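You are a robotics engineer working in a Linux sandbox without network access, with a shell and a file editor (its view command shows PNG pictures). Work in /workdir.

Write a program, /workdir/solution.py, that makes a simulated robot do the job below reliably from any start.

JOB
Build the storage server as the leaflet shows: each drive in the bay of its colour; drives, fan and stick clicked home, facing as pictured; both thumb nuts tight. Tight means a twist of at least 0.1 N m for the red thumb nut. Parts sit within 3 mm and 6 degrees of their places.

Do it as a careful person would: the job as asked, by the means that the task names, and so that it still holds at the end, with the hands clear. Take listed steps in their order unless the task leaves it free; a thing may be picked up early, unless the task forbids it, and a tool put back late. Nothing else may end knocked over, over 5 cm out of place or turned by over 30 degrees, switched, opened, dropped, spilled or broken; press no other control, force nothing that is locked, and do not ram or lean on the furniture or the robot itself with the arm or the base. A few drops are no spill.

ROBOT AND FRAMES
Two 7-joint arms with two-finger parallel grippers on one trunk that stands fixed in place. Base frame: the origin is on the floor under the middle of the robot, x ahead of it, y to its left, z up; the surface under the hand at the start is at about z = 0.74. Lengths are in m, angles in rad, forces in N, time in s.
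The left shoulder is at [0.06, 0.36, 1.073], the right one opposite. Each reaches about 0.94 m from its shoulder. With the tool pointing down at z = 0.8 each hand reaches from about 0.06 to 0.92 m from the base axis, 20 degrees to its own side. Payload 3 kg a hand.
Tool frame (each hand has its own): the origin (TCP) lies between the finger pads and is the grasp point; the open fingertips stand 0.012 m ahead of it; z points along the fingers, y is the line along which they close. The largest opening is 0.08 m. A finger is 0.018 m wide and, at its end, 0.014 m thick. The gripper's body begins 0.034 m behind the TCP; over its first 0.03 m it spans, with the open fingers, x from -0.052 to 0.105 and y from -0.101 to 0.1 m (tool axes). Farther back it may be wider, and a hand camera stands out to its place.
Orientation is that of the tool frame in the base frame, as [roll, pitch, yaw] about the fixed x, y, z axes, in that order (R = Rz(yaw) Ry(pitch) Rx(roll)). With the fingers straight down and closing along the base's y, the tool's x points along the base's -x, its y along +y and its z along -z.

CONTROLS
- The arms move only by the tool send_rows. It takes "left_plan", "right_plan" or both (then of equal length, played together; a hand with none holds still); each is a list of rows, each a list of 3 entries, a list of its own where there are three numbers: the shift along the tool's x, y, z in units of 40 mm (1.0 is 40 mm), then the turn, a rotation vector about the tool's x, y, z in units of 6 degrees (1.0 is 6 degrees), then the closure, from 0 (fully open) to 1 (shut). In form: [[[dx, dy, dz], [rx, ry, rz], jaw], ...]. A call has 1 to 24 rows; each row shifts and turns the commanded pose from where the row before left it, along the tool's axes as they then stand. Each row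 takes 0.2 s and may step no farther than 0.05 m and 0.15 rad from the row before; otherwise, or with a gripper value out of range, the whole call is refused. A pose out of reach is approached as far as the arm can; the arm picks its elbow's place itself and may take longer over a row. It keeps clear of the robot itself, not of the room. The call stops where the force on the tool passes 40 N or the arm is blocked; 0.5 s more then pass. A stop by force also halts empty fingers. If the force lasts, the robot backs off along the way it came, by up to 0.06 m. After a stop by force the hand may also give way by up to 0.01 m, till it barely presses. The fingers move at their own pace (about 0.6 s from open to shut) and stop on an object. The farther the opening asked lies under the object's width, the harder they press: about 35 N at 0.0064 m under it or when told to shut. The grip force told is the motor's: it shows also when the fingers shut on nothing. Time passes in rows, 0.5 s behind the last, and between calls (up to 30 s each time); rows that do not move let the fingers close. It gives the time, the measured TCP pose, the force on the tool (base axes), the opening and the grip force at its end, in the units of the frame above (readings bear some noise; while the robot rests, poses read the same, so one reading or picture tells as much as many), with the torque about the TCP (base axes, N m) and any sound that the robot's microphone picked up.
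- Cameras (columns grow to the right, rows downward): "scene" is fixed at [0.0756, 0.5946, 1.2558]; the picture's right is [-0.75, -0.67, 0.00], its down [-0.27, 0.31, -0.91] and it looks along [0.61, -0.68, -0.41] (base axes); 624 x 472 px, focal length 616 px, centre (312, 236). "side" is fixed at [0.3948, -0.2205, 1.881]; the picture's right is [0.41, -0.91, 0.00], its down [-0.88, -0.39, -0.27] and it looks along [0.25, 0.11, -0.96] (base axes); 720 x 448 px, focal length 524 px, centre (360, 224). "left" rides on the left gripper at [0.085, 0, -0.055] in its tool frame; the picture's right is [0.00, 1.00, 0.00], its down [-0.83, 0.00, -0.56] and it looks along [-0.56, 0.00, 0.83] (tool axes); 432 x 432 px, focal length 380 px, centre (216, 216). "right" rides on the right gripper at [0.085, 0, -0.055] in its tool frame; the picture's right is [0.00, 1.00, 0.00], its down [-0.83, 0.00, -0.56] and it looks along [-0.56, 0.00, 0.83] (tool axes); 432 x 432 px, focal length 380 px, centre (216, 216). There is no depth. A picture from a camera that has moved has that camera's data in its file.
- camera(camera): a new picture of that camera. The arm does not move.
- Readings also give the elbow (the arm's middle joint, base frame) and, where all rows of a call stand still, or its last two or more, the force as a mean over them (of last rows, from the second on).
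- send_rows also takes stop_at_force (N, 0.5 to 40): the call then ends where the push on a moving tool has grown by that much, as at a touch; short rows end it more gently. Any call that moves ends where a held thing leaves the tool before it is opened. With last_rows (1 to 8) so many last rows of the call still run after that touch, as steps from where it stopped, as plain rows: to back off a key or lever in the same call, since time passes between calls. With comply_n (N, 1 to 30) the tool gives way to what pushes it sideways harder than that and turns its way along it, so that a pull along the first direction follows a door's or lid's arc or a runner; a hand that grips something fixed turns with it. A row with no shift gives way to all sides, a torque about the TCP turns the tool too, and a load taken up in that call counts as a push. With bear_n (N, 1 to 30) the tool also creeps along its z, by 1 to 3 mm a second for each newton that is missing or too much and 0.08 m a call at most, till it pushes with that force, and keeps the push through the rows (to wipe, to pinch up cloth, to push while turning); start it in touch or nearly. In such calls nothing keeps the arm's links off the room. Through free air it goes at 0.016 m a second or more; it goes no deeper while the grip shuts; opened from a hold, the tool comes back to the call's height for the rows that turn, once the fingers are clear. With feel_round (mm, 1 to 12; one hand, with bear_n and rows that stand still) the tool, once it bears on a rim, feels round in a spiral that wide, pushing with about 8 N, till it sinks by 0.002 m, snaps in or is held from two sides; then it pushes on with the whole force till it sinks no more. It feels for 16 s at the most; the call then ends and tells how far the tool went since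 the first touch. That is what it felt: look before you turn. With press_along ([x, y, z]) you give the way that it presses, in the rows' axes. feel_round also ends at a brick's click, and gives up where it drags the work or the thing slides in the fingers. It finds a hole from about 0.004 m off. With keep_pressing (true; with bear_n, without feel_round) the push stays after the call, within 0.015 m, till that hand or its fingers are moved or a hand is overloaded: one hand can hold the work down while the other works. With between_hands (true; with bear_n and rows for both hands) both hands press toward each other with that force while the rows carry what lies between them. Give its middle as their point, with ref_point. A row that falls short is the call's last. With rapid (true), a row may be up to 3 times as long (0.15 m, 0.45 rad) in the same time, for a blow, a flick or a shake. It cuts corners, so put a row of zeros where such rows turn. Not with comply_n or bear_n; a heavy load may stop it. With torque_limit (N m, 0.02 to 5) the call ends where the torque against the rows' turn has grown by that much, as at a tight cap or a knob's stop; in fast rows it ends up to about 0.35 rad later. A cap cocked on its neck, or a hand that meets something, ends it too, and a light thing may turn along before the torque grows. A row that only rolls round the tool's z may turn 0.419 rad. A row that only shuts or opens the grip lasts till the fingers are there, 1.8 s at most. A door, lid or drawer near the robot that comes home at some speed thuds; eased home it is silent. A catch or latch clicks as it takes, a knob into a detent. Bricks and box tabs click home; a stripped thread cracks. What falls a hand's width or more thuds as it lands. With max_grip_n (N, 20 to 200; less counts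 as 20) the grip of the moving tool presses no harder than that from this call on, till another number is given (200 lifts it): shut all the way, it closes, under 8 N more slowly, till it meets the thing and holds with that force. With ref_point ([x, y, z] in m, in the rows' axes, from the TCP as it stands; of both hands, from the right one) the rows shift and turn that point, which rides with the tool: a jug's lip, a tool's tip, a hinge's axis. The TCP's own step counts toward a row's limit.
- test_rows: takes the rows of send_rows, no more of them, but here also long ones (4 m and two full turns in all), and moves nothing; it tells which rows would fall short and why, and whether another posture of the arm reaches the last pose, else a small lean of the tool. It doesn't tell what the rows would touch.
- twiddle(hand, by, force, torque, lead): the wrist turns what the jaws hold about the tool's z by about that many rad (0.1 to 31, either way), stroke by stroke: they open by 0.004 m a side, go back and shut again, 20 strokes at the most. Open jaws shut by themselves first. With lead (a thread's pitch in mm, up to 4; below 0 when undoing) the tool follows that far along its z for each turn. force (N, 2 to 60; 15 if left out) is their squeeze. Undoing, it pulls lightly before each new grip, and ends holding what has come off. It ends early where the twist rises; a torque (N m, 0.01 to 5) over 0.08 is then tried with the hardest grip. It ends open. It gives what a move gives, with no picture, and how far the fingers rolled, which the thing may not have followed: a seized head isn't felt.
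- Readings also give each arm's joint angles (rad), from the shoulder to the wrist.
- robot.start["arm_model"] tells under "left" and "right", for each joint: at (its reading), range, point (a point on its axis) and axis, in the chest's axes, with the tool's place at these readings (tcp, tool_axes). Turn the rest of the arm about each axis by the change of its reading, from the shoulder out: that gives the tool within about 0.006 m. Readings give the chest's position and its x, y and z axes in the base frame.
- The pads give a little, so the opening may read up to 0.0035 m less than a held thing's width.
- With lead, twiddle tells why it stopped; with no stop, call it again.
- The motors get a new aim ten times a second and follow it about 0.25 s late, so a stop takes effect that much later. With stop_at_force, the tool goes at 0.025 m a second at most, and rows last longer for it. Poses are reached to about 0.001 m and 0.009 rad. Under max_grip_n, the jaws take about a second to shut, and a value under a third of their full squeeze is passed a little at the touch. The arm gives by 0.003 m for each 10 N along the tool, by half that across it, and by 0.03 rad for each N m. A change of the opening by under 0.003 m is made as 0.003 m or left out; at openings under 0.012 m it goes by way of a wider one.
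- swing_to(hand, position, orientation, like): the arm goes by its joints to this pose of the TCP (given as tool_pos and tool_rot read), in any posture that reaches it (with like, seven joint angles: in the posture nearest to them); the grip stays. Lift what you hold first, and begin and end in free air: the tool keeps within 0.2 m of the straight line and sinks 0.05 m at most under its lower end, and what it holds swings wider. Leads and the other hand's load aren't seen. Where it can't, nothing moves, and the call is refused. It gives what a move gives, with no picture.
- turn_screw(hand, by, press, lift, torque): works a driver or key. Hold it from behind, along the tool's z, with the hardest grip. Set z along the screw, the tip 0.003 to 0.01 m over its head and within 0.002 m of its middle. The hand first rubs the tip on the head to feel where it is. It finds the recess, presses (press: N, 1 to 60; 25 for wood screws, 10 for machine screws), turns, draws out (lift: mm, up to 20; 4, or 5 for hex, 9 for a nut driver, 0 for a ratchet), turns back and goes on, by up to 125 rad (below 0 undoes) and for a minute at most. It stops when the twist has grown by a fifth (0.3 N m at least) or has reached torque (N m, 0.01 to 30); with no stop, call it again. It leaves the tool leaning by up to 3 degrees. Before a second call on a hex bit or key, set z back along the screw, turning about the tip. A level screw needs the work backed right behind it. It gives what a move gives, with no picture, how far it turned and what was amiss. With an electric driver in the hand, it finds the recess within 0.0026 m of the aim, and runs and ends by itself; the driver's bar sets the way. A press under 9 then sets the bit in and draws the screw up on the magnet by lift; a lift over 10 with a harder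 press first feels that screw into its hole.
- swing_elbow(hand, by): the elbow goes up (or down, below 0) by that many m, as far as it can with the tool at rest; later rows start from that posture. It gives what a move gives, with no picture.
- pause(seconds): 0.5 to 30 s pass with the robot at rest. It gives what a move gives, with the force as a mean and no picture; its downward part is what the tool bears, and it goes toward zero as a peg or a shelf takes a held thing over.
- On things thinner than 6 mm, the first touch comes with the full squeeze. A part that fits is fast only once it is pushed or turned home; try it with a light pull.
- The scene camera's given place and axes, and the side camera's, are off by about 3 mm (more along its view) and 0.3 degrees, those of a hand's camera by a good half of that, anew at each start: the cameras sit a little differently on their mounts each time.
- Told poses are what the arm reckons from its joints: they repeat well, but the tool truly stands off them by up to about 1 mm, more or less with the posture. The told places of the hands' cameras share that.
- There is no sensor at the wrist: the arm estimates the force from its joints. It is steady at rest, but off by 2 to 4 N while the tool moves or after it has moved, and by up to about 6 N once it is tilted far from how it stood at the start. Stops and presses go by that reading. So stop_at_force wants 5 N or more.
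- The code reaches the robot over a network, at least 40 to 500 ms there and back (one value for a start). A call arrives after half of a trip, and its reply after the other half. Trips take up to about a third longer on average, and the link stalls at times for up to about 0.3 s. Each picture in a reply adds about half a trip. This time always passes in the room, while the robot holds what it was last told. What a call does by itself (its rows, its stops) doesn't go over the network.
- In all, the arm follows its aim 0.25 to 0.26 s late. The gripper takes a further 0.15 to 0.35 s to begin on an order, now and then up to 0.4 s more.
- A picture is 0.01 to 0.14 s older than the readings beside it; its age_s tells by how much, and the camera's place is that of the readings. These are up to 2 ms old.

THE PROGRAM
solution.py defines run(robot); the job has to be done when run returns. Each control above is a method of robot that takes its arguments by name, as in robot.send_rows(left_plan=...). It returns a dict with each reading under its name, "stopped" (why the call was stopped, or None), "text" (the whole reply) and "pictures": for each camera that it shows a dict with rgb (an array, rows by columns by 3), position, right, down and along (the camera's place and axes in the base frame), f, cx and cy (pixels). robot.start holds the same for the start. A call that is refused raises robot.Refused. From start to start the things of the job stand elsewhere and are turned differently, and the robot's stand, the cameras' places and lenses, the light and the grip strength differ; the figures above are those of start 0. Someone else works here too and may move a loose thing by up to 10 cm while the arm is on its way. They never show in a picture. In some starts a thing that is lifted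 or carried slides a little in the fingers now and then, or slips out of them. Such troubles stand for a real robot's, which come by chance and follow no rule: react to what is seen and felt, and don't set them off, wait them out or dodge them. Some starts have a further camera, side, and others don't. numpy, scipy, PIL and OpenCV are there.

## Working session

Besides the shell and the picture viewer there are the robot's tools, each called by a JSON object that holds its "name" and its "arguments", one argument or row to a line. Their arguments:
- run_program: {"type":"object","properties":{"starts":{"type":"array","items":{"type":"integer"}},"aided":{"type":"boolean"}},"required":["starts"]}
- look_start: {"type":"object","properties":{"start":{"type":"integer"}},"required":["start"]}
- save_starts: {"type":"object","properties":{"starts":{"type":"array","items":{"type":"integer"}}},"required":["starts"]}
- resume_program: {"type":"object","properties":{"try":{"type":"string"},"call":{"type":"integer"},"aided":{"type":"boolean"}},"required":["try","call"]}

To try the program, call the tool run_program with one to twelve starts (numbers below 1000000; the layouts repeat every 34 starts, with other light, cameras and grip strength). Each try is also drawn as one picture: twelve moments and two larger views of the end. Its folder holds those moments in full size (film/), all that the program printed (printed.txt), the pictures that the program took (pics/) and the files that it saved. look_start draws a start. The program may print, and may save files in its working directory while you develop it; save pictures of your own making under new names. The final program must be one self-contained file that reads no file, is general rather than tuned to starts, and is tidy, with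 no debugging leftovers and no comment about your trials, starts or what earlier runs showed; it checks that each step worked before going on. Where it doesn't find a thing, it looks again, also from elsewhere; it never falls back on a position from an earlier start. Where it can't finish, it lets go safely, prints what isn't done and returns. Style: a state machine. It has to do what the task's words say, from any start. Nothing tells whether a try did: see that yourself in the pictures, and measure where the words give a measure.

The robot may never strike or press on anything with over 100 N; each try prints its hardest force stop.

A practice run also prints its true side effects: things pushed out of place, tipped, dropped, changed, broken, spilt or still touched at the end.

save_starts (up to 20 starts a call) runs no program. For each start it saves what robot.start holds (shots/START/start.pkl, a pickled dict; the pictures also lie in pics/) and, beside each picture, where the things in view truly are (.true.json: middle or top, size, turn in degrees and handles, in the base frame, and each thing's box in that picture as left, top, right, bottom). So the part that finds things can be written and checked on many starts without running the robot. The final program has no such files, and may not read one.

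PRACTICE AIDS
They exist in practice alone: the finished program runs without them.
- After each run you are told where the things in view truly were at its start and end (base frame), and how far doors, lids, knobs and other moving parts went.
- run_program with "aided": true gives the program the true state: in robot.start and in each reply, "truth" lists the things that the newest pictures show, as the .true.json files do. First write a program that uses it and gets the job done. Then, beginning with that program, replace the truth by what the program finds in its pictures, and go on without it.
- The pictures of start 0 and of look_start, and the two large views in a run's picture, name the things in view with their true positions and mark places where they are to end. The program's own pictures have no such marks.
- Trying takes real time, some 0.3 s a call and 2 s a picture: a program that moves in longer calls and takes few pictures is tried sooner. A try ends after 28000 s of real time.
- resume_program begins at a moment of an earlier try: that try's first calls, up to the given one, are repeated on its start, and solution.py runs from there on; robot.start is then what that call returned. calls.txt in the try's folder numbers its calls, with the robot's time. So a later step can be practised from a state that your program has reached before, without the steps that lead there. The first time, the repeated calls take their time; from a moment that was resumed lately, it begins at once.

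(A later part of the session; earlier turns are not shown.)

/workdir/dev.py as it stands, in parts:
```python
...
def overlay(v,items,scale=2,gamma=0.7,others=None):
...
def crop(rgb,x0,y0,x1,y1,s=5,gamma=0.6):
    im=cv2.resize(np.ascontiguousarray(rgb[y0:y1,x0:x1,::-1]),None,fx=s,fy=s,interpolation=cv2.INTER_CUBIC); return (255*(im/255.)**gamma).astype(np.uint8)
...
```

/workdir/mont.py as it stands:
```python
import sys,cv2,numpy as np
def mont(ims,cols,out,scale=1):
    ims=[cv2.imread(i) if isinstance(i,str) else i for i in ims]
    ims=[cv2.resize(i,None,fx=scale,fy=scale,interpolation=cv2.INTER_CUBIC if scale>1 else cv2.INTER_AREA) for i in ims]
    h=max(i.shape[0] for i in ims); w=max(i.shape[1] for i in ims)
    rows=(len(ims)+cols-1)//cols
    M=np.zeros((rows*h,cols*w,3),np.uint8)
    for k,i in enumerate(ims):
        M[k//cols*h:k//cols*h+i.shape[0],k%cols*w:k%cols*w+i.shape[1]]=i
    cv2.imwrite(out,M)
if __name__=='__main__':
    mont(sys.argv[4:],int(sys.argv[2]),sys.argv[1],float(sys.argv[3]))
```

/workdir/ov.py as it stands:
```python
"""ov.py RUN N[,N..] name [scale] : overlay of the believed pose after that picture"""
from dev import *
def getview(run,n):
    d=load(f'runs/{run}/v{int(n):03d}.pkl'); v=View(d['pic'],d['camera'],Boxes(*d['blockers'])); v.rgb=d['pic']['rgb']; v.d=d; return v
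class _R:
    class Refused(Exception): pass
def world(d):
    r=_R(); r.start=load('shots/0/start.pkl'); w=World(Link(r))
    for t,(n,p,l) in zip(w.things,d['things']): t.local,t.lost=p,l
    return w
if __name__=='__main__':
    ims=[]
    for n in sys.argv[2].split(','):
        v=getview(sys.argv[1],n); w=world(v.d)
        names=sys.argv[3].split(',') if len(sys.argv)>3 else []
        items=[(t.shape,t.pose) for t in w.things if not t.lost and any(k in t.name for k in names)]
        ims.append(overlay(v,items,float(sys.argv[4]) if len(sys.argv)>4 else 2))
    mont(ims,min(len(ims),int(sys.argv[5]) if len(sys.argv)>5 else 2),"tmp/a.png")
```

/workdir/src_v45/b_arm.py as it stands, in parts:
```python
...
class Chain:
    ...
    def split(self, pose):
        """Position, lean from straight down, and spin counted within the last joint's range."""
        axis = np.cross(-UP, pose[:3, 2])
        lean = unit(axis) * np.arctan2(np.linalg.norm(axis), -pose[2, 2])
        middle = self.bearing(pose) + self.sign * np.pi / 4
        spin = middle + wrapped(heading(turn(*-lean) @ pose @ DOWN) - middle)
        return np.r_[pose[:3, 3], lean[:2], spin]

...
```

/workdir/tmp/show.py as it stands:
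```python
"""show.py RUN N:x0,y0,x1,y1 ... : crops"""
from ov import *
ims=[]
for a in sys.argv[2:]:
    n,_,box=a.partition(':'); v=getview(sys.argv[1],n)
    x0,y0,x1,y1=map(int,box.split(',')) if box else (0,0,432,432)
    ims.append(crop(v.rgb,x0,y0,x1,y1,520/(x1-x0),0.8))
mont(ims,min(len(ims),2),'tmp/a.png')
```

```bash
cd /workdir && cat > tmp/sk.py <<'EOF'
from ov import *
ims=[]
for a in sys.argv[1:]:
    run,n=a.split(':'); run=glob.glob(f'runs/{run}')[0][5:]; v=getview(run,n); w=world(v.d)
    S=4; x0,y0,x1,y1=150,185,282,317
    big=overlay(v,[(w.stick.shape,w.stick.pose)],S)
    ims+= [crop(v.rgb,x0,y0,x1,y1,S,0.8), np.array(big)[y0*S:y1*S,x0*S:x1*S]]
mont(ims,4 if len(ims)>4 else 2,'tmp/a.png')
EOF
PYTHONPATH=$PYTHONPATH:. python tmp/show.py 053_start1137 373 386 && cp tmp/a.png tmp/b.png; grep -n 'def overlay' -A22 dev.py; grep -n 'def crop' -A8 dev.py;  grep -n 'def mont' -A10 dev.py
```

```text
13:def overlay(v,items,scale=2,gamma=0.7,others=None):
14-    im=cv2.resize(np.ascontiguousarray(v.rgb[:,:,::-1]),None,fx=scale,fy=scale,interpolation=cv2.INTER_CUBIC)
15-    im=(255*(im/255.)**gamma).astype(np.uint8)
16-    allb=Boxes.joined([s.opaque.at(p) for s,p in items]+([others] if others is not None else []))
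17-    for shape,pose in items:
18-        e=shape.edges
19-        P=place(pose,e[:,:3]);T=e[:,3:6]@pose[:3,:3].T;N=e[:,6:9]@pose[:3,:3].T
20-        te=unit(v.eye-P);N=np.where(e[:,10:]>0,te,N);P=P+e[:,10:]*unit(np.cross(T,te))
21-        sh=v.shows(P,N,allb)
22-        a=v.project(P[sh])[0];b=unit(v.project(P[sh]+MM*T[sh])[0]-a)
23-        for p,t in zip(a,b):
24-            q=(p+0.5)*scale-0.5
25-            cv2.line(im,tuple(np.rint((q-2*t)*16).astype(int)),tuple(np.rint((q+2*t)*16).astype(int)),(255,0,255),1,cv2.LINE_AA,4)
26-    return im
27-from mont import mont
28-def crop(rgb,x0,y0,x1,y1,s=5,gamma=0.6):
29-    im=cv2.resize(np.ascontiguousarray(rgb[y0:y1,x0:x1,::-1]),None,fx=s,fy=s,interpolation=cv2.INTER_CUBIC); return (255*(im/255.)**gamma).astype(np.uint8)
30-import re
31-_m=re.search(r'def edge_evidence.*?\n    return .*?\n',_src,re.S).group(0)
32-exec(re.sub(r'\n    return .*\n','\n    return locals()\n',_m).replace('def edge_evidence','def evidence_locals'))
33-_m=re.search(r'def edges_in_sight.*?\n    return .*?\n',_src,re.S).group(0)
34-exec(re.sub(r'\n    return .*\n','\n    return shown\n',_m).replace('def edges_in_sight','def shown_mask'))
35-def silh(shape,pose,view):
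28:def crop(rgb,x0,y0,x1,y1,s=5,gamma=0.6):
29-    im=cv2.resize(np.ascontiguousarray(rgb[y0:y1,x0:x1,::-1]),None,fx=s,fy=s,interpolation=cv2.INTER_CUBIC); return (255*(im/255.)**gamma).astype(np.uint8)
30-import re
31-_m=re.search(r'def edge_evidence.*?\n    return .*?\n',_src,re.S).group(0)
32-exec(re.sub(r'\n    return .*\n','\n    return locals()\n',_m).replace('def edge_evidence','def evidence_locals'))
33-_m=re.search(r'def edges_in_sight.*?\n    return .*?\n',_src,re.S).group(0)
34-exec(re.sub(r'\n    return .*\n','\n    return shown\n',_m).replace('def edges_in_sight','def shown_mask'))
35-def silh(shape,pose,view):
36-    e=shape.edges; P=place(pose,e[:,:3]); T=e[:,3:6]@pose[:3,:3].T
```

View /workdir/tmp/b.png

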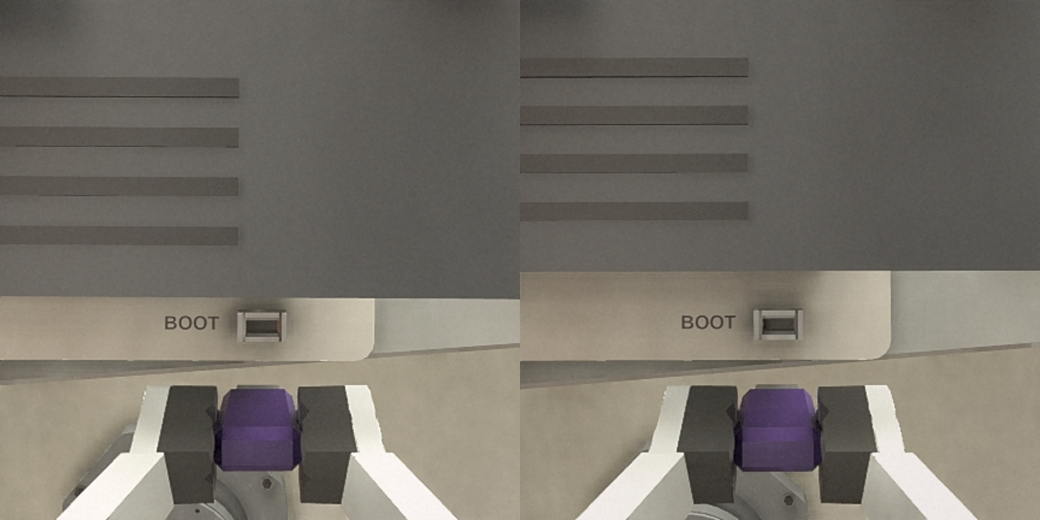

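```bash
cd /workdir; ls; wc -l src/*.py; grep -n "" runs/053_start1132/log.txt | grep -n -i "fan" | head -60
```

```text
F.sh
L.sh
base.py
crp.py
dev.py
dev_shape.py
drops.py
ed.py
ex1.py
ex2.py
ex3.py
ex4.py
ex5.py
ex6.py
ex7.py
h1.py
h2.py
h3.py
h4.py
h5.py
h6.py
h7.py
h8.py
held.py
hv.py
lay.py
lg.sh
meas.py
mk.py
mont.py
nutv.py
ov.py
pics
pk.py
rs.py
runs
shots
slides.py
slips.py
solution.py
src
src_v33
src_v38
src_v39
src_v40
src_v41
src_v42
src_v43
src_v44
src_v45
start0
sv.py
t1.py
t10.py
t11.py
t12.py
t13.py
t14.py
t15.py
t16.py
t17.py
t18.py
t19.py
t2.py
t20.py
t21.py
t22.py
t23.py
t24.py
t25.py
t26.py
t27.py
t28.py
t29.py
t3.py
t30.py
t31.py
t32.py
t33.py
t34.py
t35.py
t36.py
t37.py
t38.py
t39.py
t4.py
t40.py
t41.py
t42.py
t43.py
t44.py
t45.py
t46.py
t47.py
t5.py
t50.py
t51.py
t52.py
t53.py
t54.py
t55.py
t56.py
t57.py
t58.py
t59.py
t6.py
t60.py
t61.py
t62.py
t63.py
t64.py
t65.py
t66.py
t67.py
t68.py
t69.py
t7.py
t8.py
t9.py
tg.py
tmp
tp.sh
tplan.py
tr.py
   153 src/a_geom.py
   222 src/b_arm.py
   431 src/c_see.py
   195 src/d_shapes.py
   354 src/e_world.py
   391 src/f_plan.py
   599 src/g_job.py
    95 src/z_dev.py
  2440 total
31:31:      locate fan True [0.0, 0.75] (846.3,358.4,12.7 h-149.1 l89.7) d 2.2s
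221:221:   plan fan relay left cost1.93 tool(885.7,351.7,24.8 h170.3 l15.3) goalFalse via (692.9,39.2,269.6 h114.0 l55.1) tool(678.7,-14.8,308.5 h-180.0 l55.1) 0.8s
222:222:PICK fan
225:225:      locate fan True [0.87] (845.8,358.5,12.7 h109.2 l89.9) d[ 0.   0.  -0.6][-0.4 -0.1 -0.5] 0.0s
228:228:      locate fan True [0.77] (845.7,359.0,12.5 h132.6 l89.9) d[-0.1 -0.5 -0.2][ 0.  -0.1  0.2] 0.1s
234:234:HAND_OVER fan
239:239:      gauge fan 0.51  (693.3,38.4,269.8 h115.0 l55.5) d[ 0.  -0.7  1. ][-0.1 -0.2  0.1] 0.1s
247:247:      gauge fan 0.63  (693.4,37.6,270.6 h115.0 l55.6) d[-0.1 -0.3  0. ][ 1.   0.1 -0.1] 0.0s
252:252:   plan fan relay right cost0.00 tool(678.9,-17.2,308.5 h180.0 l56.1) goal(784.5,-82.3,0.0 h90.0 l0.0)  0.6s
253:253:CARRY fan
257:257:      gauge fan 0.85  (785.6,-83.7,31.5 h89.8 l0.0) d[-0.1 -0.   0. ][-0.   0.1 -0.1] 0.0s
260:260:      gauge fan 0.85  (784.2,-82.3,5.3 h89.8 l0.0) d[-0.   0.1  0. ][ 0. -0. -0.] 0.0s
261:261:SET_DOWN fan
266:266:      locate fan True [0.8] (782.7,-81.6,0.5 h89.8 l0.0) d[0.5 1.4 0.7][0.1 0.1 0.1] 0.0s
268:268:   plan fan seat right cost0.61 tool(757.7,-81.7,84.8 h-0.2 l0.0) goal(614.6,-111.8,39.8 h-88.9 l0.0)  1.0s
269:269:PICK fan
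273:273:      locate fan True [0.82] (784.5,-82.3,0.3 h89.7 l0.0) d[-0.7 -1.8 -0.2][-1.  -0.3 -0.1] 0.0s
276:276:      locate fan True [0.8] (784.5,-82.8,0.1 h89.8 l0.0) d[-0.5  0.  -0.2][0.1 0.5 0. ] 0.0s
280:280:CARRY fan
285:285:      gauge fan 0.79  (614.9,-110.2,155.8 h-89.4 l0.0) d[-0.8  0.8 -0.1][ 0.3  0.5 -0.3] 0.1s
289:289:      gauge fan 0.66  (617.8,-111.1,51.7 h-89.5 l0.0) d[ 0.  -0.2 -0.1][-0.1 -0.  -0.1] 0.1s
291:291:INSERT fan
298:298:PRESS fan
305:305:CHECK fan
308:308:      locate fan True [0.73, 0.3, 0.26, 0.19, 0.32, 0.38, 0.58] (613.6,-111.3,29.0 h-89.0 l0.8) d[-0.5 -1.3  0.7][-0.6  0.3  0.3] 2.1s
309:309:PRESS fan
316:316:CHECK fan
319:319:      locate fan True [0.71, 0.21, 0.3, 0.2, 0.32, 0.35, 0.54] (614.3,-111.4,29.2 h-89.0 l0.8) d[-0.6 -0.8  0.8][-0.6  0.2  0.3] 2.5s
320:320:TROUBLE the fan is not home
321:321:RECOVER fan
323:323:   plan fan seat left cost3.62 tool(577.3,-112.4,107.7 h0.7 l44.2) goal(615.1,-111.9,40.4 h-89.3 l0.2)  1.0s
324:324:PICK fan
330:330:      locate fan True [0.76, 0.38, 0.42, 0.22, 0.42, 0.18, 0.49] (617.0,-110.1,30.7 h-88.7 l2.9) d[-1.2  2.7  1.5][3.6 0.3 0.4] 2.0s
333:333:      locate fan True [0.76, 0.36, 0.39, 0.2, 0.31, 0.16, 0.5] (615.9,-111.6,30.4 h-88.8 l2.6) d[ 1.5 -1.2 -0.2][-0.3 -1.  -0.1] 2.1s
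337:337:CARRY fan
340:340:      gauge fan 0.89  (612.2,-112.4,88.6 h-89.5 l2.9) d[-0.2 -1.7 -3.2][-3.2  0.2 -0.1] 0.1s
344:344:      gauge fan 0.84  (613.9,-110.9,50.1 h-89.1 l0.0) d[-0.3  0.1  0.1][ 0.2  0.1 -0.1] 0.0s
346:346:INSERT fan
353:353:PRESS fan
362:362:CHECK fan
365:365:      locate fan True [0.71, 0.27, 0.23, 0.34, 0.32, 0.35, 0.48] (614.8,-111.8,28.8 h-89.4 l0.3) d[-0.5 -0.2  0.2][-0.1  0.2 -0.1] 2.7s
366:366:PRESS fan
373:373:CHECK fan
376:376:      locate fan True [0.71, 0.2, 0.26, 0.21, 0.33, 0.5, 0.54] (614.6,-111.4,28.9 h-89.2 l0.4) d[-0.6 -0.5  0.4][-0.2  0.2  0.1] 2.1s
377:377:TROUBLE the fan is not home
378:378:RECOVER fan
380:380:   plan fan seat left cost3.58 tool(577.1,-112.2,107.2 h0.6 l44.6) goal(615.0,-112.0,40.6 h-89.3 l0.2)  1.1s
381:381:PICK fan
386:386:      locate fan True [0.75, 0.33, 0.41, 0.19, 0.44, 0.24, 0.5] (617.8,-114.3,30.5 h-88.9 l4.6) d[2.9 3.2 1.6][ 4.4 -2.5  0.5] 2.2s
389:389:      locate fan True [0.71, 0.4, 0.3, 0.25, 0.25, 0.57, 0.47] (618.1,-108.5,30.1 h-88.1 l5.3) d[-5.8  0.5 -0.1][1.1 4.  0.4] 2.4s
393:393:CARRY fan
397:397:      gauge fan 0.86  (610.3,-112.3,88.7 h-90.3 l5.6) d[ 0.8 -4.4 -3. ][-5.6 -0.2 -1. ] 0.0s
401:401:      gauge fan 0.82  (613.9,-112.7,51.0 h-89.2 l0.0) d[ 0.3 -0.1  0.1][ 0.  -0.3 -0.1] 0.0s
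403:403:INSERT fan
410:410:PRESS fan
419:419:CHECK fan
422:422:      locate fan True [0.71, 0.28, 0.33, 0.34, 0.41, 0.41, 0.36] (614.2,-111.7,28.6 h-89.5 l0.4) d[-0.5 -0.7  0.4][-0.3  0.2 -0.1] 2.8s
423:423:PRESS fan
430:430:CHECK fan
433:433:      locate fan True [0.73, 0.17, 0.27, 0.23, 0.34, 0.35, 0.53] (613.7,-111.6,29.1 h-89.2 l0.8) d[-0.5 -1.3  0.7][-0.6  0.3  0.1] 2.8s
```

```bash
cd /workdir; cat src/g_job.py
```

```text
# ---------------------------------------------------------------- the job

class State(enum.Enum):
    (SURVEY, CHOOSE, SLIDE, DRAG, PICK, HAND_OVER, CARRY, SET_DOWN, INSERT, REGRIP,
     PRESS, TAMP, SCREW, CHECK, RECOVER, FINISH, DONE) = range(17)


class Step:
    """A place in the chassis, the things that may go there, and how they are made fast.

    The hand lets go short of the place where it would touch a neighbour. Over that goal lies the mouth of a slot
    that the thing is tucked into, and the thing may stand proud by so much before it is made fast. Where the lid
    would hide the place from the hand's camera, the hand first stops at a lookout. All are in mm."""

    def __init__(self, things, position, fastening, proud, any_way=False, short=0.0, mouth=0.0, lookout=(0, 0, 0)):
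        self.things, self.seat, self.fastening, self.any_way = things, shift(*np.multiply(position, MM)), fastening, any_way
        self.proud, self.short, self.mouth, self.lookout = proud * MM, short * MM, mouth * MM, np.multiply(lookout, MM)
        self.felt, self.done, self.misses, self.pushes = False, False, 0, 0

    def fits(self, grip):
        """A nut is screwed on with the hand along its axis."""
        return self.fastening is not State.SCREW or grip.straight


def leaflet_steps(world):
    lid_top = POST_TOP + LID_THICKNESS
    return [*(Step([drive], (x, 0, DECK), State.PRESS, 18) for drive, x in zip(world.drives, BAYS.values())),
            Step([world.fan], (FAN_X, 0, DECK), State.PRESS, 0, short=12, mouth=4),
            Step([world.filter], (FILTER_X, 0, DECK), State.TAMP, 12, mouth=18),
            *(Step(world.panels, (0, y, DECK), State.TAMP, 10, mouth=16) for y in (GROOVE_Y, -GROOVE_Y)),
            Step([world.lid], (0, 0, POST_TOP), None, 3, any_way=True),
            *(Step(world.nuts, (x, 0, lid_top), State.SCREW, 5.9, any_way=True) for x in (POST_X, -POST_X)),
            Step([world.stick], (*PORT, DECK), State.PRESS, 6, lookout=(0, -14, 42))]


def station(x, y, lean, yaw=0):
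    """The tool's pose from which its camera looks down on the bench."""
    return shift(x, y, BENCH_Z + 0.56) @ turn(z=yaw * DEG) @ turn(y=-lean * DEG) @ frame(rotation=[[0, -1, 0], [-1, 0, 0], [0, 0, -1]]) @ inverse(CAMERA)


STATIONS = [[station(0.57, 0.3, 10), station(0.57, 0.04, 10), station(0.57, -0.2, 10), station(0.6, -0.42, 10, -15)],
            [station(0.78, -0.48, 0, -15), station(0.78, -0.25, 0), station(0.78, 0.0, 0), station(0.78, 0.27, 0)]]
NUT_PITCH = 0.8
TWISTS = ((15, 0.2), (15, 0.2), (40, 0.2), (40, 0.18), (40, 0.16), (40, 0.14), (40, 0.14))
PATIENCE = 80
REPEAT_COST = 0.4
LOOSE_PLAY = (2.5 * MM, 2 * MM, 3 * DEG)


def moved(before, after):
    distance, angle = apart(before, after)
    return distance > 12 * MM or angle > 12 * DEG


class Build:
    """The state machine. Each state's method does its part and returns the next state."""

    def __init__(self, robot):
        self.link = Link(robot)
        self.world = World(self.link)
        self.planner = Planner(self.world)
        self.steps = leaflet_steps(self.world)
        self.step = self.thing = self.plan = self.tool = None
        self.aligned = self.unsure = False
        self.keep_out = Boxes()
        self.effort = self.surveys = 0

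    def run(self):
        state = State.SURVEY
        while state is not State.DONE:
            self.effort += 1
            if self.effort > 2 * PATIENCE:
                state = State.FINISH
            try:
                state = getattr(self, state.name.lower())()
            except Exception as trouble:
                print(f"{state.name}: {trouble}")
                self.effort += 5
                state = State.RECOVER

    # ------------------------------------------------------------ moves

    def travel(self, arm, goal):
        if arm.wandered > (1.2 if self.world.load(arm) else 0.6):
            self.park(arm)
        self.go(arm, goal)

    def go(self, arm, goal):
        if sum(apart(arm.pose, goal)) > 5 * MM:
            arm.way_out = UP
            poses = self.planner.route(arm, goal)
            stopped = arm.follow(poses) if poses else "no free way"
            if stopped or moved(arm.pose, goal):
                raise Trouble(f"the {arm.side} hand did not arrive: {stopped}")

    def skim(self, thing, goal):
        """Carries the thing close over the others until the tool is over the goal, if there is such a way. Returns whether it did."""
        arm = thing.carrier
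        route = self.planner.low_route(thing, held(thing), arm.pose, goal)
        ways = ([raised(pose, extra) for pose in route.poses] for extra in (0, 0.015, 0.04))
        poses = next((way for way in ways if self.planner.room(arm, way) > 2 * MM), None)
        if not poses:
            return False
        poses, arm.way_out = [arm.pose, *arm.chain.between(arm.pose, poses[0], 0.012), *poses[1:]], UP
        summit = len(poses) - int(np.argmax([round(pose[2, 3], 4) for pose in poses[::-1]]))
        stopped = arm.follow(poses[1:summit]) or arm.follow(poses[summit:], stop_at_force=12)
        self.feel_load(arm)
        if stopped:
            raise Trouble(f"the {arm.side} hand did not get through: {stopped}")
        return True

    def park(self, arm):
        goal = shift(0.45, -0.5 * arm.chain.sign, BENCH_Z + 0.38) @ DOWN
        if moved(arm.pose, goal):
            self.go(arm, goal)
        if arm.wandered > 0.3:
            arm.straighten()

    def rise(self, arm):
        """Lifts the hand over the things the way it came, gently at first."""
        height = above(arm.pose, self.planner.riding(arm))[2, 3] - arm.pose[2, 3]
        if height > 5 * MM:
            clear, top = (raised(arm.pose, by, arm.way_out) for by in (min(0.04, height), height))
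            stopped = arm.follow(arm.chain.between(arm.pose, clear, 0.006) + arm.chain.between(clear, top, 0.02))
            self.feel_load(arm)
            if stopped and stopped != OUT_OF_REACH:
                raise Trouble(f"the {arm.side} hand could not rise: {stopped}")

    def descend(self, arm, goal, force=8, step=0.012, up=UP):
        """Goes over the goal and down to it, stopping at a touch. Returns the height that is left."""
        over, arm.way_out = raised(goal, arm.pose[2, 3] - goal[2, 3], up), up
        arm.follow(arm.chain.between(arm.pose, over, 0.012) + [over] + arm.chain.between(over, goal, step), stop_at_force=force)
        self.feel_load(arm)
        return arm.pose[2, 3] - goal[2, 3]

    def come_down(self, arm, goal, force=8, up=UP):
        if self.descend(arm, goal, force, up=up) > 3 * MM:
            raise Trouble(f"the {arm.side} hand met something on its way down")

    def feel_load(self, arm):
        load = self.world.load(arm)
        if load and arm.empty:
            raise Trouble(f"the {load.name} slipped out")

    def reach_for(self, thing, arm, grip):
        """Brings the open hand down round the thing and shuts it. Returns False if the thing had moved."""
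        world, planned = self.world, thing.pose
        grip.cost += REPEAT_COST
        self.park(world.other(arm))
        obstacles = world.solids(thing, world.bench, world.rack)
        arm.opening = grip.release
        for opening in np.clip(grip.width + np.array([12, 20]) * MM, grip.release, FULL_OPENING):
            hand = arm.hand(opening).at(planned @ grip.approach)
            if not grip.roll and hand.gap(obstacles) > 4 * MM and lowest(hand) > BENCH_Z - MM:
                arm.opening = opening
        self.travel(arm, above(planned @ grip.approach, arm.hand()))
        for lift in (0.04, 0.0):
            view = world.picture(arm)
            if view.frames(view.project((thing.pose @ grip.pose)[:3, 3])[0], 30):
                if not world.locate(thing, [view]) or moved(planned, thing.pose):
                    self.rise(arm)
                    return False
            if grip.snug and not lift:
                self.straddle(thing, arm, thing.pose @ grip.pose)
            else:
                up = grip.way_out(thing.pose)
                self.come_down(arm, shift(*lift * up) @ thing.pose @ grip.approach, 10, up)
        self.take(thing, arm, grip)
        return True

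    def straddle(self, thing, arm, tool):
        """Gets the jaws round a thing as wide as their opening.

        With the hand rolled a little, one finger feels the thing's top. The other, beside it, shoves it into line."""
        up = max(np.r_[thing.pose[:3, :3].T, -thing.pose[:3, :3].T], key=lambda axis: axis[2])
        obstacles = self.world.solids(thing, self.world.bench)
        side = max((1, -1), key=lambda side: thing.solid.at(shift(*0.004 * up - 0.012 * side * tool[:3, 1])).gap(obstacles))
        across = side * tool[:3, 1]
        tip = min(place(tool, [(x, side * FULL_OPENING / 2, FINGERTIP) for x in (-9 * MM, 9 * MM)]), key=lambda point: point @ up)
        depth = ((thing.solid.corners() - tip) @ up).max() / MM

        def pose(out, under, roll=1.5):
            return shift(*tip + (out * across + (depth - under) * up) * MM) @ turn(*roll * DEG * np.cross(up, across)) @ shift(*-tip) @ tool

        def under():
            return depth - (place(arm.pose @ inverse(tool), tip) - tip) @ up / MM

        self.come_down(arm, pose(2.5, -4))
        self.descend(arm, pose(2.5, 7), 5, 1 * MM)
        touch = under()
        for start, end in ((2.5, -4), (-4, -6), (-6, -8), (-8, -10)):
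            arm.creep([pose(start, touch - 1), pose(end, touch - 1), pose(end - 0.5, touch + 1), pose(end - 0.5, depth, 0)], 34)
            if under() > touch + min(4, 0.45 * depth):
                break

    def tuck(self, thing, goal, step):
        """Lowers a long thing into its slot. One corner goes in first and finds the slot's end, then the rest swings down.

        Of a panel it is the corner under the hand, whose place is known best."""
        arm, tool, mouth = thing.carrier, inverse(thing.local), step.mouth
        half = thing.shape.solid.half[0] * [1, 1, 0]
        corner = np.sign(tool[:3, 3]) * half * (half == half.max()) * (1 if thing in self.world.panels else -1)
        along, across = unit(corner), unit(np.cross(UP, corner))

        def pose(inside, height, aside=0, tilt=8.3 * DEG):
            return goal @ shift(*corner + (aside * across - inside * along) * MM + height * UP) @ turn(*tilt * across) @ shift(*-corner) @ tool

        slack = 1.5 * (step.misses % 3)
        sway, beyond = 0.012 * half.max() / MM + slack / 3, 0.7 + 0.013 * half.max() / MM + slack
        path = [pose(4 + slack, mouth + under * MM, side * sway) for under, side in ((3, 0), (0, 0), (-1.5, 1), (-3, -1), (-5, 1), (-9, 0))]
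        arm.creep(path + [pose(-beyond, mouth - 9 * MM), pose(-beyond, max(mouth - 12 * MM, 0), tilt=0)], 20)

    def probe(self, arm, goal, step):
        """Tries for the opening at points round the goal, lifting in between, for rubbing would tip the thing. Returns the last aim."""
        aim = goal
        for angle in np.array([180, 0, 270, 90]) + 45 * (step.misses % 2):
            if arm.pose[2, 3] - goal[2, 3] > step.proud:
                aim = shift(*place(turn(z=angle * DEG), X * (1.7 + 0.4 * min(step.misses, 3)) * MM)) @ goal
                arm.follow([raised(arm.pose, by * MM) for by in (2, 5)])
                self.descend(arm, raised(aim, -3 * MM), 9, 2 * MM)
        return aim

    def take(self, thing, arm, grip):
        arm.set_opening(max(grip.width - 8 * MM, 0))
        if not -min(4 * MM, 0.6 * grip.width) < arm.gap - grip.width < 2.5 * MM + 0.012 * abs(grip.roll):
            arm.set_opening(min(max(arm.gap, grip.width) + 10 * MM, FULL_OPENING))
            raise Trouble(f"the {arm.side} hand missed the {thing.name}")
        arm.width = grip.width
        miss = (inverse(arm.pose) @ thing.pose @ grip.approach)[:3, 3] * [1, 0, 1]
        askew = thing.fallen and not thing.poise and not square(thing.pose)
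        thing.play = LOOSE_PLAY if askew else (1.2 * MM, 0.1 * MM, 0.4 * DEG + min(thing.shape.lean, DEG))
        thing.carrier, thing.local = arm, shift(*miss) @ inverse(grip.pose)

    def let_go(self, arm):
        thing = self.world.load(arm)
        thing.put(thing.pose)
        arm.set_opening(loose(arm.width))

    def over_top(self, thing, arm, grip, height):
        """Brings the shut fingertips this high over the thing's top."""
        self.park(self.world.other(arm))
        arm.opening = 0.0
        self.travel(arm, above(thing.pose @ grip.pose, arm.hand()))
        self.descend(arm, raised(thing.pose @ grip.pose, height), up=grip.way_out(thing.pose))

    def over_seated(self, thing):
        """Gets ready to press on a thing in the chassis. Returns the arm and its pose in touch with the seated thing."""
        self.step.pushes += 1
        holds = self.planner.holds(thing, raised(thing.pose, 2 * MM), self.planner.every_hold(thing.presses))
        if not holds:
            raise Trouble(f"no way to press the {thing.name}")
        _, arm, grip = holds[0]
        self.over_top(thing, arm, grip, self.step.short + 6 * MM)
        return arm, thing.pose @ grip.pose

    def find_chassis(self, views):
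        """Measures the chassis anew. If its edges are in sight but not where they were, it has to be looked for."""
        self.unsure = 0 < self.world.refine(self.world.chassis, views) <= FAIR_SHARE
        if self.unsure:
            raise Trouble("the chassis has moved")

    def seat(self, thing):
        """Takes the thing to be in the place of this step, whichever way round it was put there."""
        seats = [self.world.chassis.pose @ self.step.seat @ spin for spin in thing.alike]
        thing.put(min(seats, key=lambda seat: sum(apart(seat, thing.pose))), self.world.chassis)

    def errands(self):
        """The things that may be moved now, each with its step: nuts out of the server's way, any drive, or the next on the leaflet."""
        world, steps = self.world, [step for step in self.steps if not step.done]
        steps = sorted((step for step in steps if step.things[0] in world.drives), key=lambda step: not step.things[0].fallen) or steps[:1]
        errands = [] if world.lid.carrier else [(nut, None) for nut in self.planner.stranded(self.keep_out)]
        for step in steps:
            seat, loose_things = world.chassis.pose @ step.seat, [thing for thing in step.things if thing.carrier is None]
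            errands += [(thing, step) for thing in sorted(loose_things, key=lambda thing: apart(thing.pose, seat)[0])]
        return errands

    def arrange(self, thing, step):
        """Plans how the thing gets to the step's place or, with no step, out of the way. Returns the state that begins it, if any."""
        planner, arm = self.planner, thing.carrier
        self.thing, self.step = thing, step
        goals = []
        if step:
            spins = thing.alike if step.any_way or thing.fallen and thing is self.world.stick else thing.alike[:1]
            goals = [raised(self.world.chassis.pose @ step.seat @ spin, step.short) for spin in spins]
< truncated lines 287-289 >

        self.plan = carry([held(thing)] if arm else planner.grasps(thing))
        if self.plan:
            return State.PICK if not arm else State.HAND_OVER if self.plan.second else State.CARRY
        if arm:
            return self.put_back(thing)
        self.plan = planner.haul(thing, carry)
        return self.plan and State.DRAG

    def put_back(self, thing):
        """A held thing that can't go on returns to where it was taken or to a free place, to be taken another way."""
        self.effort += 5
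        self.plan = self.planner.direct(thing, [held(thing)], [thing.origin]) or self.planner.righting(thing, [held(thing)], self.keep_out)
        if not self.plan:
            raise Trouble(f"no way to move the {thing.name}")
        return State.CARRY

    # ------------------------------------------------------------ states

    def survey(self):
        """Looks over the bench, and again from other places while something is missing."""
        world, views = self.world, []
        aside = (0, 0.05, -0.05)[self.surveys % 3]
        self.surveys += 1
        for stations in STATIONS:
            for pose in stations:
                arm = world.arms[int(pose[1, 3] < -0.1)]
                if not world.load(arm):
                    self.park(world.other(arm))
                    arm.opening = 0.05 if arm.camera_offset is None else FULL_OPENING
                    self.travel(arm, shift(0, aside, -abs(aside)) @ pose)
                    views.append(world.picture(arm))
            world.chassis.lost, self.unsure = world.chassis.lost or self.unsure, False
            missing = [thing.name for thing in world.things if thing.lost and not world.locate(thing, views)]
            if not missing:
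                return State.CHOOSE
        raise Trouble(f"not found: {', '.join(missing)}")

    def choose(self):
        """Decides what is to be moved next."""
        world, planner = self.world, self.planner
        if any(map(world.load, world.arms)):
            if self.effort > PATIENCE:
                return self.put_back(self.thing)
            return State.SURVEY if self.unsure else self.arrange(self.thing, self.step)
        if self.effort > PATIENCE:
            return State.FINISH
        if self.unsure or any(thing.lost for thing in world.things):
            return State.SURVEY
        distance, angle = apart(world.chassis.pose, planner.stand())
        if not self.aligned and distance < 15 * MM and angle < 5 * DEG:
            self.aligned, self.effort = True, 0
        if self.aligned:
            self.keep_out, errands = SERVER.at(world.chassis.pose), self.errands()
        else:
            self.plan, blockers, swept = planner.slide_path()
            self.keep_out, errands = Boxes.joined([SERVER.at(planner.stand()), swept]), [(thing, None) for thing in blockers]
        if not errands:
            return State.FINISH if self.aligned else State.SLIDE
        for thing, step in errands:
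            state = self.arrange(thing, step)
            if state:
                return state
        self.thing.lost = True
        raise Trouble(f"no way to take the {self.thing.name}")

    def drag(self):
        """Slides a thing that can't be gripped where it lies to a better place, under the shut fingertips."""
        (_, arm, grip), way = self.plan
        self.effort += 8
        self.over_top(self.thing, arm, grip, 6 * MM)
        arm.creep([raised(arm.pose, -0.014)], 6)
        pressing = raised(arm.pose, -3 * MM)
        arm.follow([pressing, *arm.chain.between(pressing, shift(*way) @ pressing, 5 * MM)], stop_at_force=25)
        self.thing.put(shift(*(arm.pose - pressing)[:2, 3]) @ self.thing.pose)
        self.rise(arm)
        self.world.locate(self.thing, [self.world.picture(arm)])
        return State.CHOOSE

    def slide(self):
        """Slides the chassis toward its stand, holding it by a bay and taking some of its weight."""
        chassis = self.world.chassis
        (_, arm, grip), poses = self.planner.slide_hold(self.plan)
        if self.reach_for(chassis, arm, grip):
            steps = [inverse(a @ grip.pose) @ b @ grip.pose for a, b in zip(poses, poses[1:])]
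            stopped = arm.follow(list(itertools.accumulate(steps, np.matmul, initial=raised(arm.pose, 4 * MM))))
            self.let_go(arm)
            self.rise(arm)
            self.world.locate(chassis, [self.world.picture(arm)])
            if stopped:
                raise Trouble(f"the chassis stuck: {stopped}")
        return State.CHOOSE

    def pick(self):
        """Takes the thing and tries it with a light pull. One that holds fast in its place has clicked or is on its thread."""
        thing, step, (_, arm, grip) = self.thing, self.step, self.plan.first
        if not self.reach_for(thing, arm, grip):
            return State.CHOOSE
        thing.origin, start = thing.pose, arm.pose
        in_place = step and step.fastening in (State.PRESS, State.SCREW) and apart(thing.pose, self.world.chassis.pose @ step.seat)[0] < 6 * MM
        arm.way_out = arm.way_out if grip.along_fingers else UP
        fast = arm.creep([raised(start, LIFT, arm.way_out)], 9 if in_place else 25)
        self.feel_load(arm)
        if thing.fallen and thing in self.world.panels:
            return self.missed()
        if not fast:
            return State.HAND_OVER if self.plan.second else State.CARRY
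        self.descend(arm, start)
        if in_place and step.fastening is State.SCREW:
            return State.SCREW
        self.let_go(arm)
        self.rise(arm)
        if not in_place:
            raise Trouble(f"the {thing.name} is stuck")
        step.felt = True
        self.seat(thing)
        return State.CHECK

    def hand_over(self):
        world, thing = self.world, self.thing
        giver, (_, taker, grip) = thing.carrier, self.plan.second
        self.rise(giver)
        self.travel(giver, self.plan.meeting @ inverse(thing.local))
        world.gauge(thing, [world.picture(giver)])
        taker.opening = min(grip.width + 12 * MM, FULL_OPENING)
        self.travel(taker, thing.pose @ grip.pose @ shift(z=-0.06))
        view = world.picture(taker)
        seen, _ = fit(thing.shape, thing.pose, [view], Boxes(), thing.shape.middle(thing.pose), [2 * MM] * 3 + [1 * DEG] * 3)
        if taker.follow(taker.chain.between(taker.pose, seen @ grip.pose @ shift(z=-0.04), 0.012)
                        + [seen @ grip.pose @ shift(z=z) for z in np.linspace(-0.04, 0, 5)], stop_at_force=8):
            raise Trouble("the hands met at the handover")
        thing.put(seen, giver)
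        self.take(thing, taker, grip)
        giver.set_opening(loose(giver.width))
        giver.follow([giver.pose @ shift(z=-back) for back in np.r_[np.arange(0.003, 0.025, 0.003), 0.04, 0.06, 0.08]])
        self.feel_load(taker)
        world.gauge(thing, [world.picture(taker)])
        self.park(giver)
        return State.CHOOSE

    def carry(self):
        """Brings the thing just over its goal and measures both. Panels, whose tilt in the fingers can't be seen, go high."""
        world, thing, step = self.world, self.thing, self.plan.final and self.step
        arm, chassis, goal = thing.carrier, world.chassis, self.plan.goal
        seat, planned, entry = inverse(chassis.pose) @ goal, goal @ inverse(thing.local), self.planner.entry(thing, goal)
        self.park(world.other(arm))
        lookout = chassis.pose[:3, :3] @ step.lookout if step else np.zeros(3)
        if thing in world.panels or not self.skim(thing, shift(*lookout) @ raised(planned, entry)):
            self.rise(arm)
            over = above(shift(*lookout) @ planned, self.planner.riding(arm))
            if not self.planner.route(arm, over):
                return self.put_back(thing)
            self.travel(arm, over)
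        for near in (False,) if lookout.any() else (False, True):
            views = [world.picture(arm)]
            self.feel_load(arm)
            world.gauge(thing, views)
            if step and thing is not world.lid:
                self.find_chassis(views)
                goal = chassis.pose @ seat
            self.tool = goal @ inverse(thing.local)
            if moved(planned, self.tool):
                self.rise(arm)
                return State.CHOOSE
            if not near and self.descend(arm, raised(self.tool, entry)) > 3 * MM:
                return self.missed()
        return State.INSERT if step else State.SET_DOWN

    def missed(self):
        """The held thing met something too early."""
        self.thing.play = LOOSE_PLAY
        if self.step:
            self.step.misses += 1
            if self.thing in self.world.panels:
                return State.REGRIP
        raise Trouble(f"the {self.thing.name} did not reach its place")

    def set_down(self):
        arm = self.thing.carrier
        self.descend(arm, raised(self.tool, -3 * MM), 9, 2 * MM)
        self.let_go(arm)
        self.thing.fallen |= not square(self.thing.pose)
        self.rise(arm)
        self.world.locate(self.thing, [self.world.picture(arm)])
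        return State.CHOOSE

    def insert(self):
        """Lowers the thing into its place, feeling for the opening if it has to."""
        thing, step, arm, tool = self.thing, self.step, self.thing.carrier, self.tool
        self.link.clicked, step.pushes = False, 0
        if step.mouth:
            self.tuck(thing, tool @ thing.local, step)
        self.descend(arm, raised(tool, -3 * MM), 9, 2 * MM)
        if thing is self.world.stick:
            tool = self.probe(arm, tool, step)
        elif arm.pose[2, 3] - tool[2, 3] > step.proud and not step.mouth:
            arm.send([np.eye(4)] * 2, bear_n=8, feel_round=5, press_along=(-UP @ arm.pose[:3, :3]).tolist())
            self.feel_load(arm)
        left = arm.pose[2, 3] - tool[2, 3]
        pushed = step.fastening is State.PRESS and not step.short and not self.link.clicked
        if left > step.proud or pushed and left < MM:
            return self.missed()
        if step.fastening is State.SCREW:
            return State.SCREW
        if pushed:
            self.descend(arm, raised(tool, -10 * MM), 34, 1 * MM)
        step.felt = step.fastening is State.PRESS and self.link.clicked
        self.let_go(arm)
        self.seat(thing)
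        self.rise(arm)
        return step.fastening if step.fastening and not step.felt else State.CHECK

    def regrip(self):
        """Stands a panel, which may have slid in the fingers unseen, on the deck beside its groove and takes it anew."""
        thing, arm = self.thing, self.thing.carrier
        grip = min(thing.grips, key=lambda grip: sum(apart(grip.pose, inverse(thing.local))))
        self.effort += 5
        self.rise(arm)
        stand = self.plan.goal @ shift(y=9 * MM * np.sign(self.step.seat[1, 3]))
        self.descend(arm, raised(stand @ grip.pose, 0.03))
        self.descend(arm, raised(stand @ grip.pose, -4 * MM), 14, 2 * MM)
        self.let_go(arm)
        thing.put(stand)
        arm.follow([raised(arm.pose, 6 * MM)])
        self.descend(arm, stand @ grip.pose)
        self.take(thing, arm, grip)
        self.rise(arm)
        return State.CHOOSE if self.effort > PATIENCE else State.CARRY

    def press(self):
        """Presses the thing down with the shut fingertips, ever more firmly, until it snaps home."""
        arm, goal = self.over_seated(self.thing)
        for force, pace in ((34, 1 * MM), (40, 2 * MM)):
            if not self.link.clicked:
                self.descend(arm, raised(goal, -16 * MM), force, pace)
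        self.rise(arm)
        self.step.felt = self.link.clicked
        return State.CHECK

    def tamp(self):
        """Presses lightly on the thing's top and feels that it is where it should be."""
        arm, goal = self.over_seated(self.thing)
        self.step.felt = abs(self.descend(arm, raised(goal, -6 * MM), 14, 1.5 * MM) - 6 * MM) < 2.5 * MM
        self.rise(arm)
        return State.CHECK

    def screw(self):
        """Runs the nut down its stud until the twist rises."""
        arm = self.thing.carrier
        self.seat(self.thing)
        arm.exact, arm.opening = None, 0.03
        for squeeze, torque in TWISTS:
            why = self.link.call("twiddle", hand=arm.side, by=20, force=squeeze, torque=torque, lead=NUT_PITCH)["text"].partition("stopped:")[2]
            if why:
                break
        self.step.felt = "torque asked" in why
        self.rise(arm)
        return State.CHECK

    def check(self):
        """The step is done if the thing was felt to go home and isn't seen elsewhere. Else it is pressed again, or counts as loose."""
        world, thing, step = self.world, self.thing, self.step
        arm = min(world.arms, key=lambda arm: apart(arm.pose, thing.pose)[0])
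        views = [world.picture(arm)]
        if step.fastening:
            world.refine(world.chassis, views)
        seat = thing.pose
        thing.fallen, thing.origin = bool(step.fastening) and not step.felt, seat
        seen = thing not in world.panels and world.locate(thing, views)
        step.felt |= seen and not step.fastening
        in_place = not seen or apart(seat, thing.pose)[0] < step.short + 9 * MM and thing.pose[2, 2] > np.cos(7 * DEG)
        if in_place and (step.felt or step.fastening in (State.PRESS, State.TAMP) and step.pushes < 2):
            thing.put(seat, world.chassis)
            if not step.felt:
                return step.fastening
            if thing is world.lid:
                world.merge_lid()
            step.done, self.effort = True, 0
            return State.CHOOSE
        thing.carrier, thing.local, step.felt = None, thing.pose, False
        raise Trouble(f"the {thing.name} is not home")

    def recover(self):
        """Frees the hands. A thing that slipped out has to be found again."""
        world = self.world
        for arm in world.arms:
            load = world.load(arm)
            if load and (arm.empty or load is world.chassis):
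                self.let_go(arm)
                load.lost, load.fallen = True, load is not world.chassis
                load.seat = self.step and self.step.seat
            self.rise(arm)
        return State.CHECK if self.step and not self.step.done and self.thing.carrier is world.chassis else State.CHOOSE

    def finish(self):
        """Sets down whatever is still held, clears the hands and tells what is left undone."""
        for arm in self.world.arms:
                if self.world.load(arm):
                    self.descend(arm, raised(arm.pose, BENCH_Z - lowest(self.planner.riding(arm).at(arm.pose))), 15)
                    self.let_go(arm)
                self.rise(arm)
                self.park(arm)
        undone = [step.things[0].name for step in self.steps if not step.done]
        print(f"Not done: {', '.join(undone)}" if undone else "The server is built.")
        return State.DONE


def run(robot):
    Build(robot).run()
```

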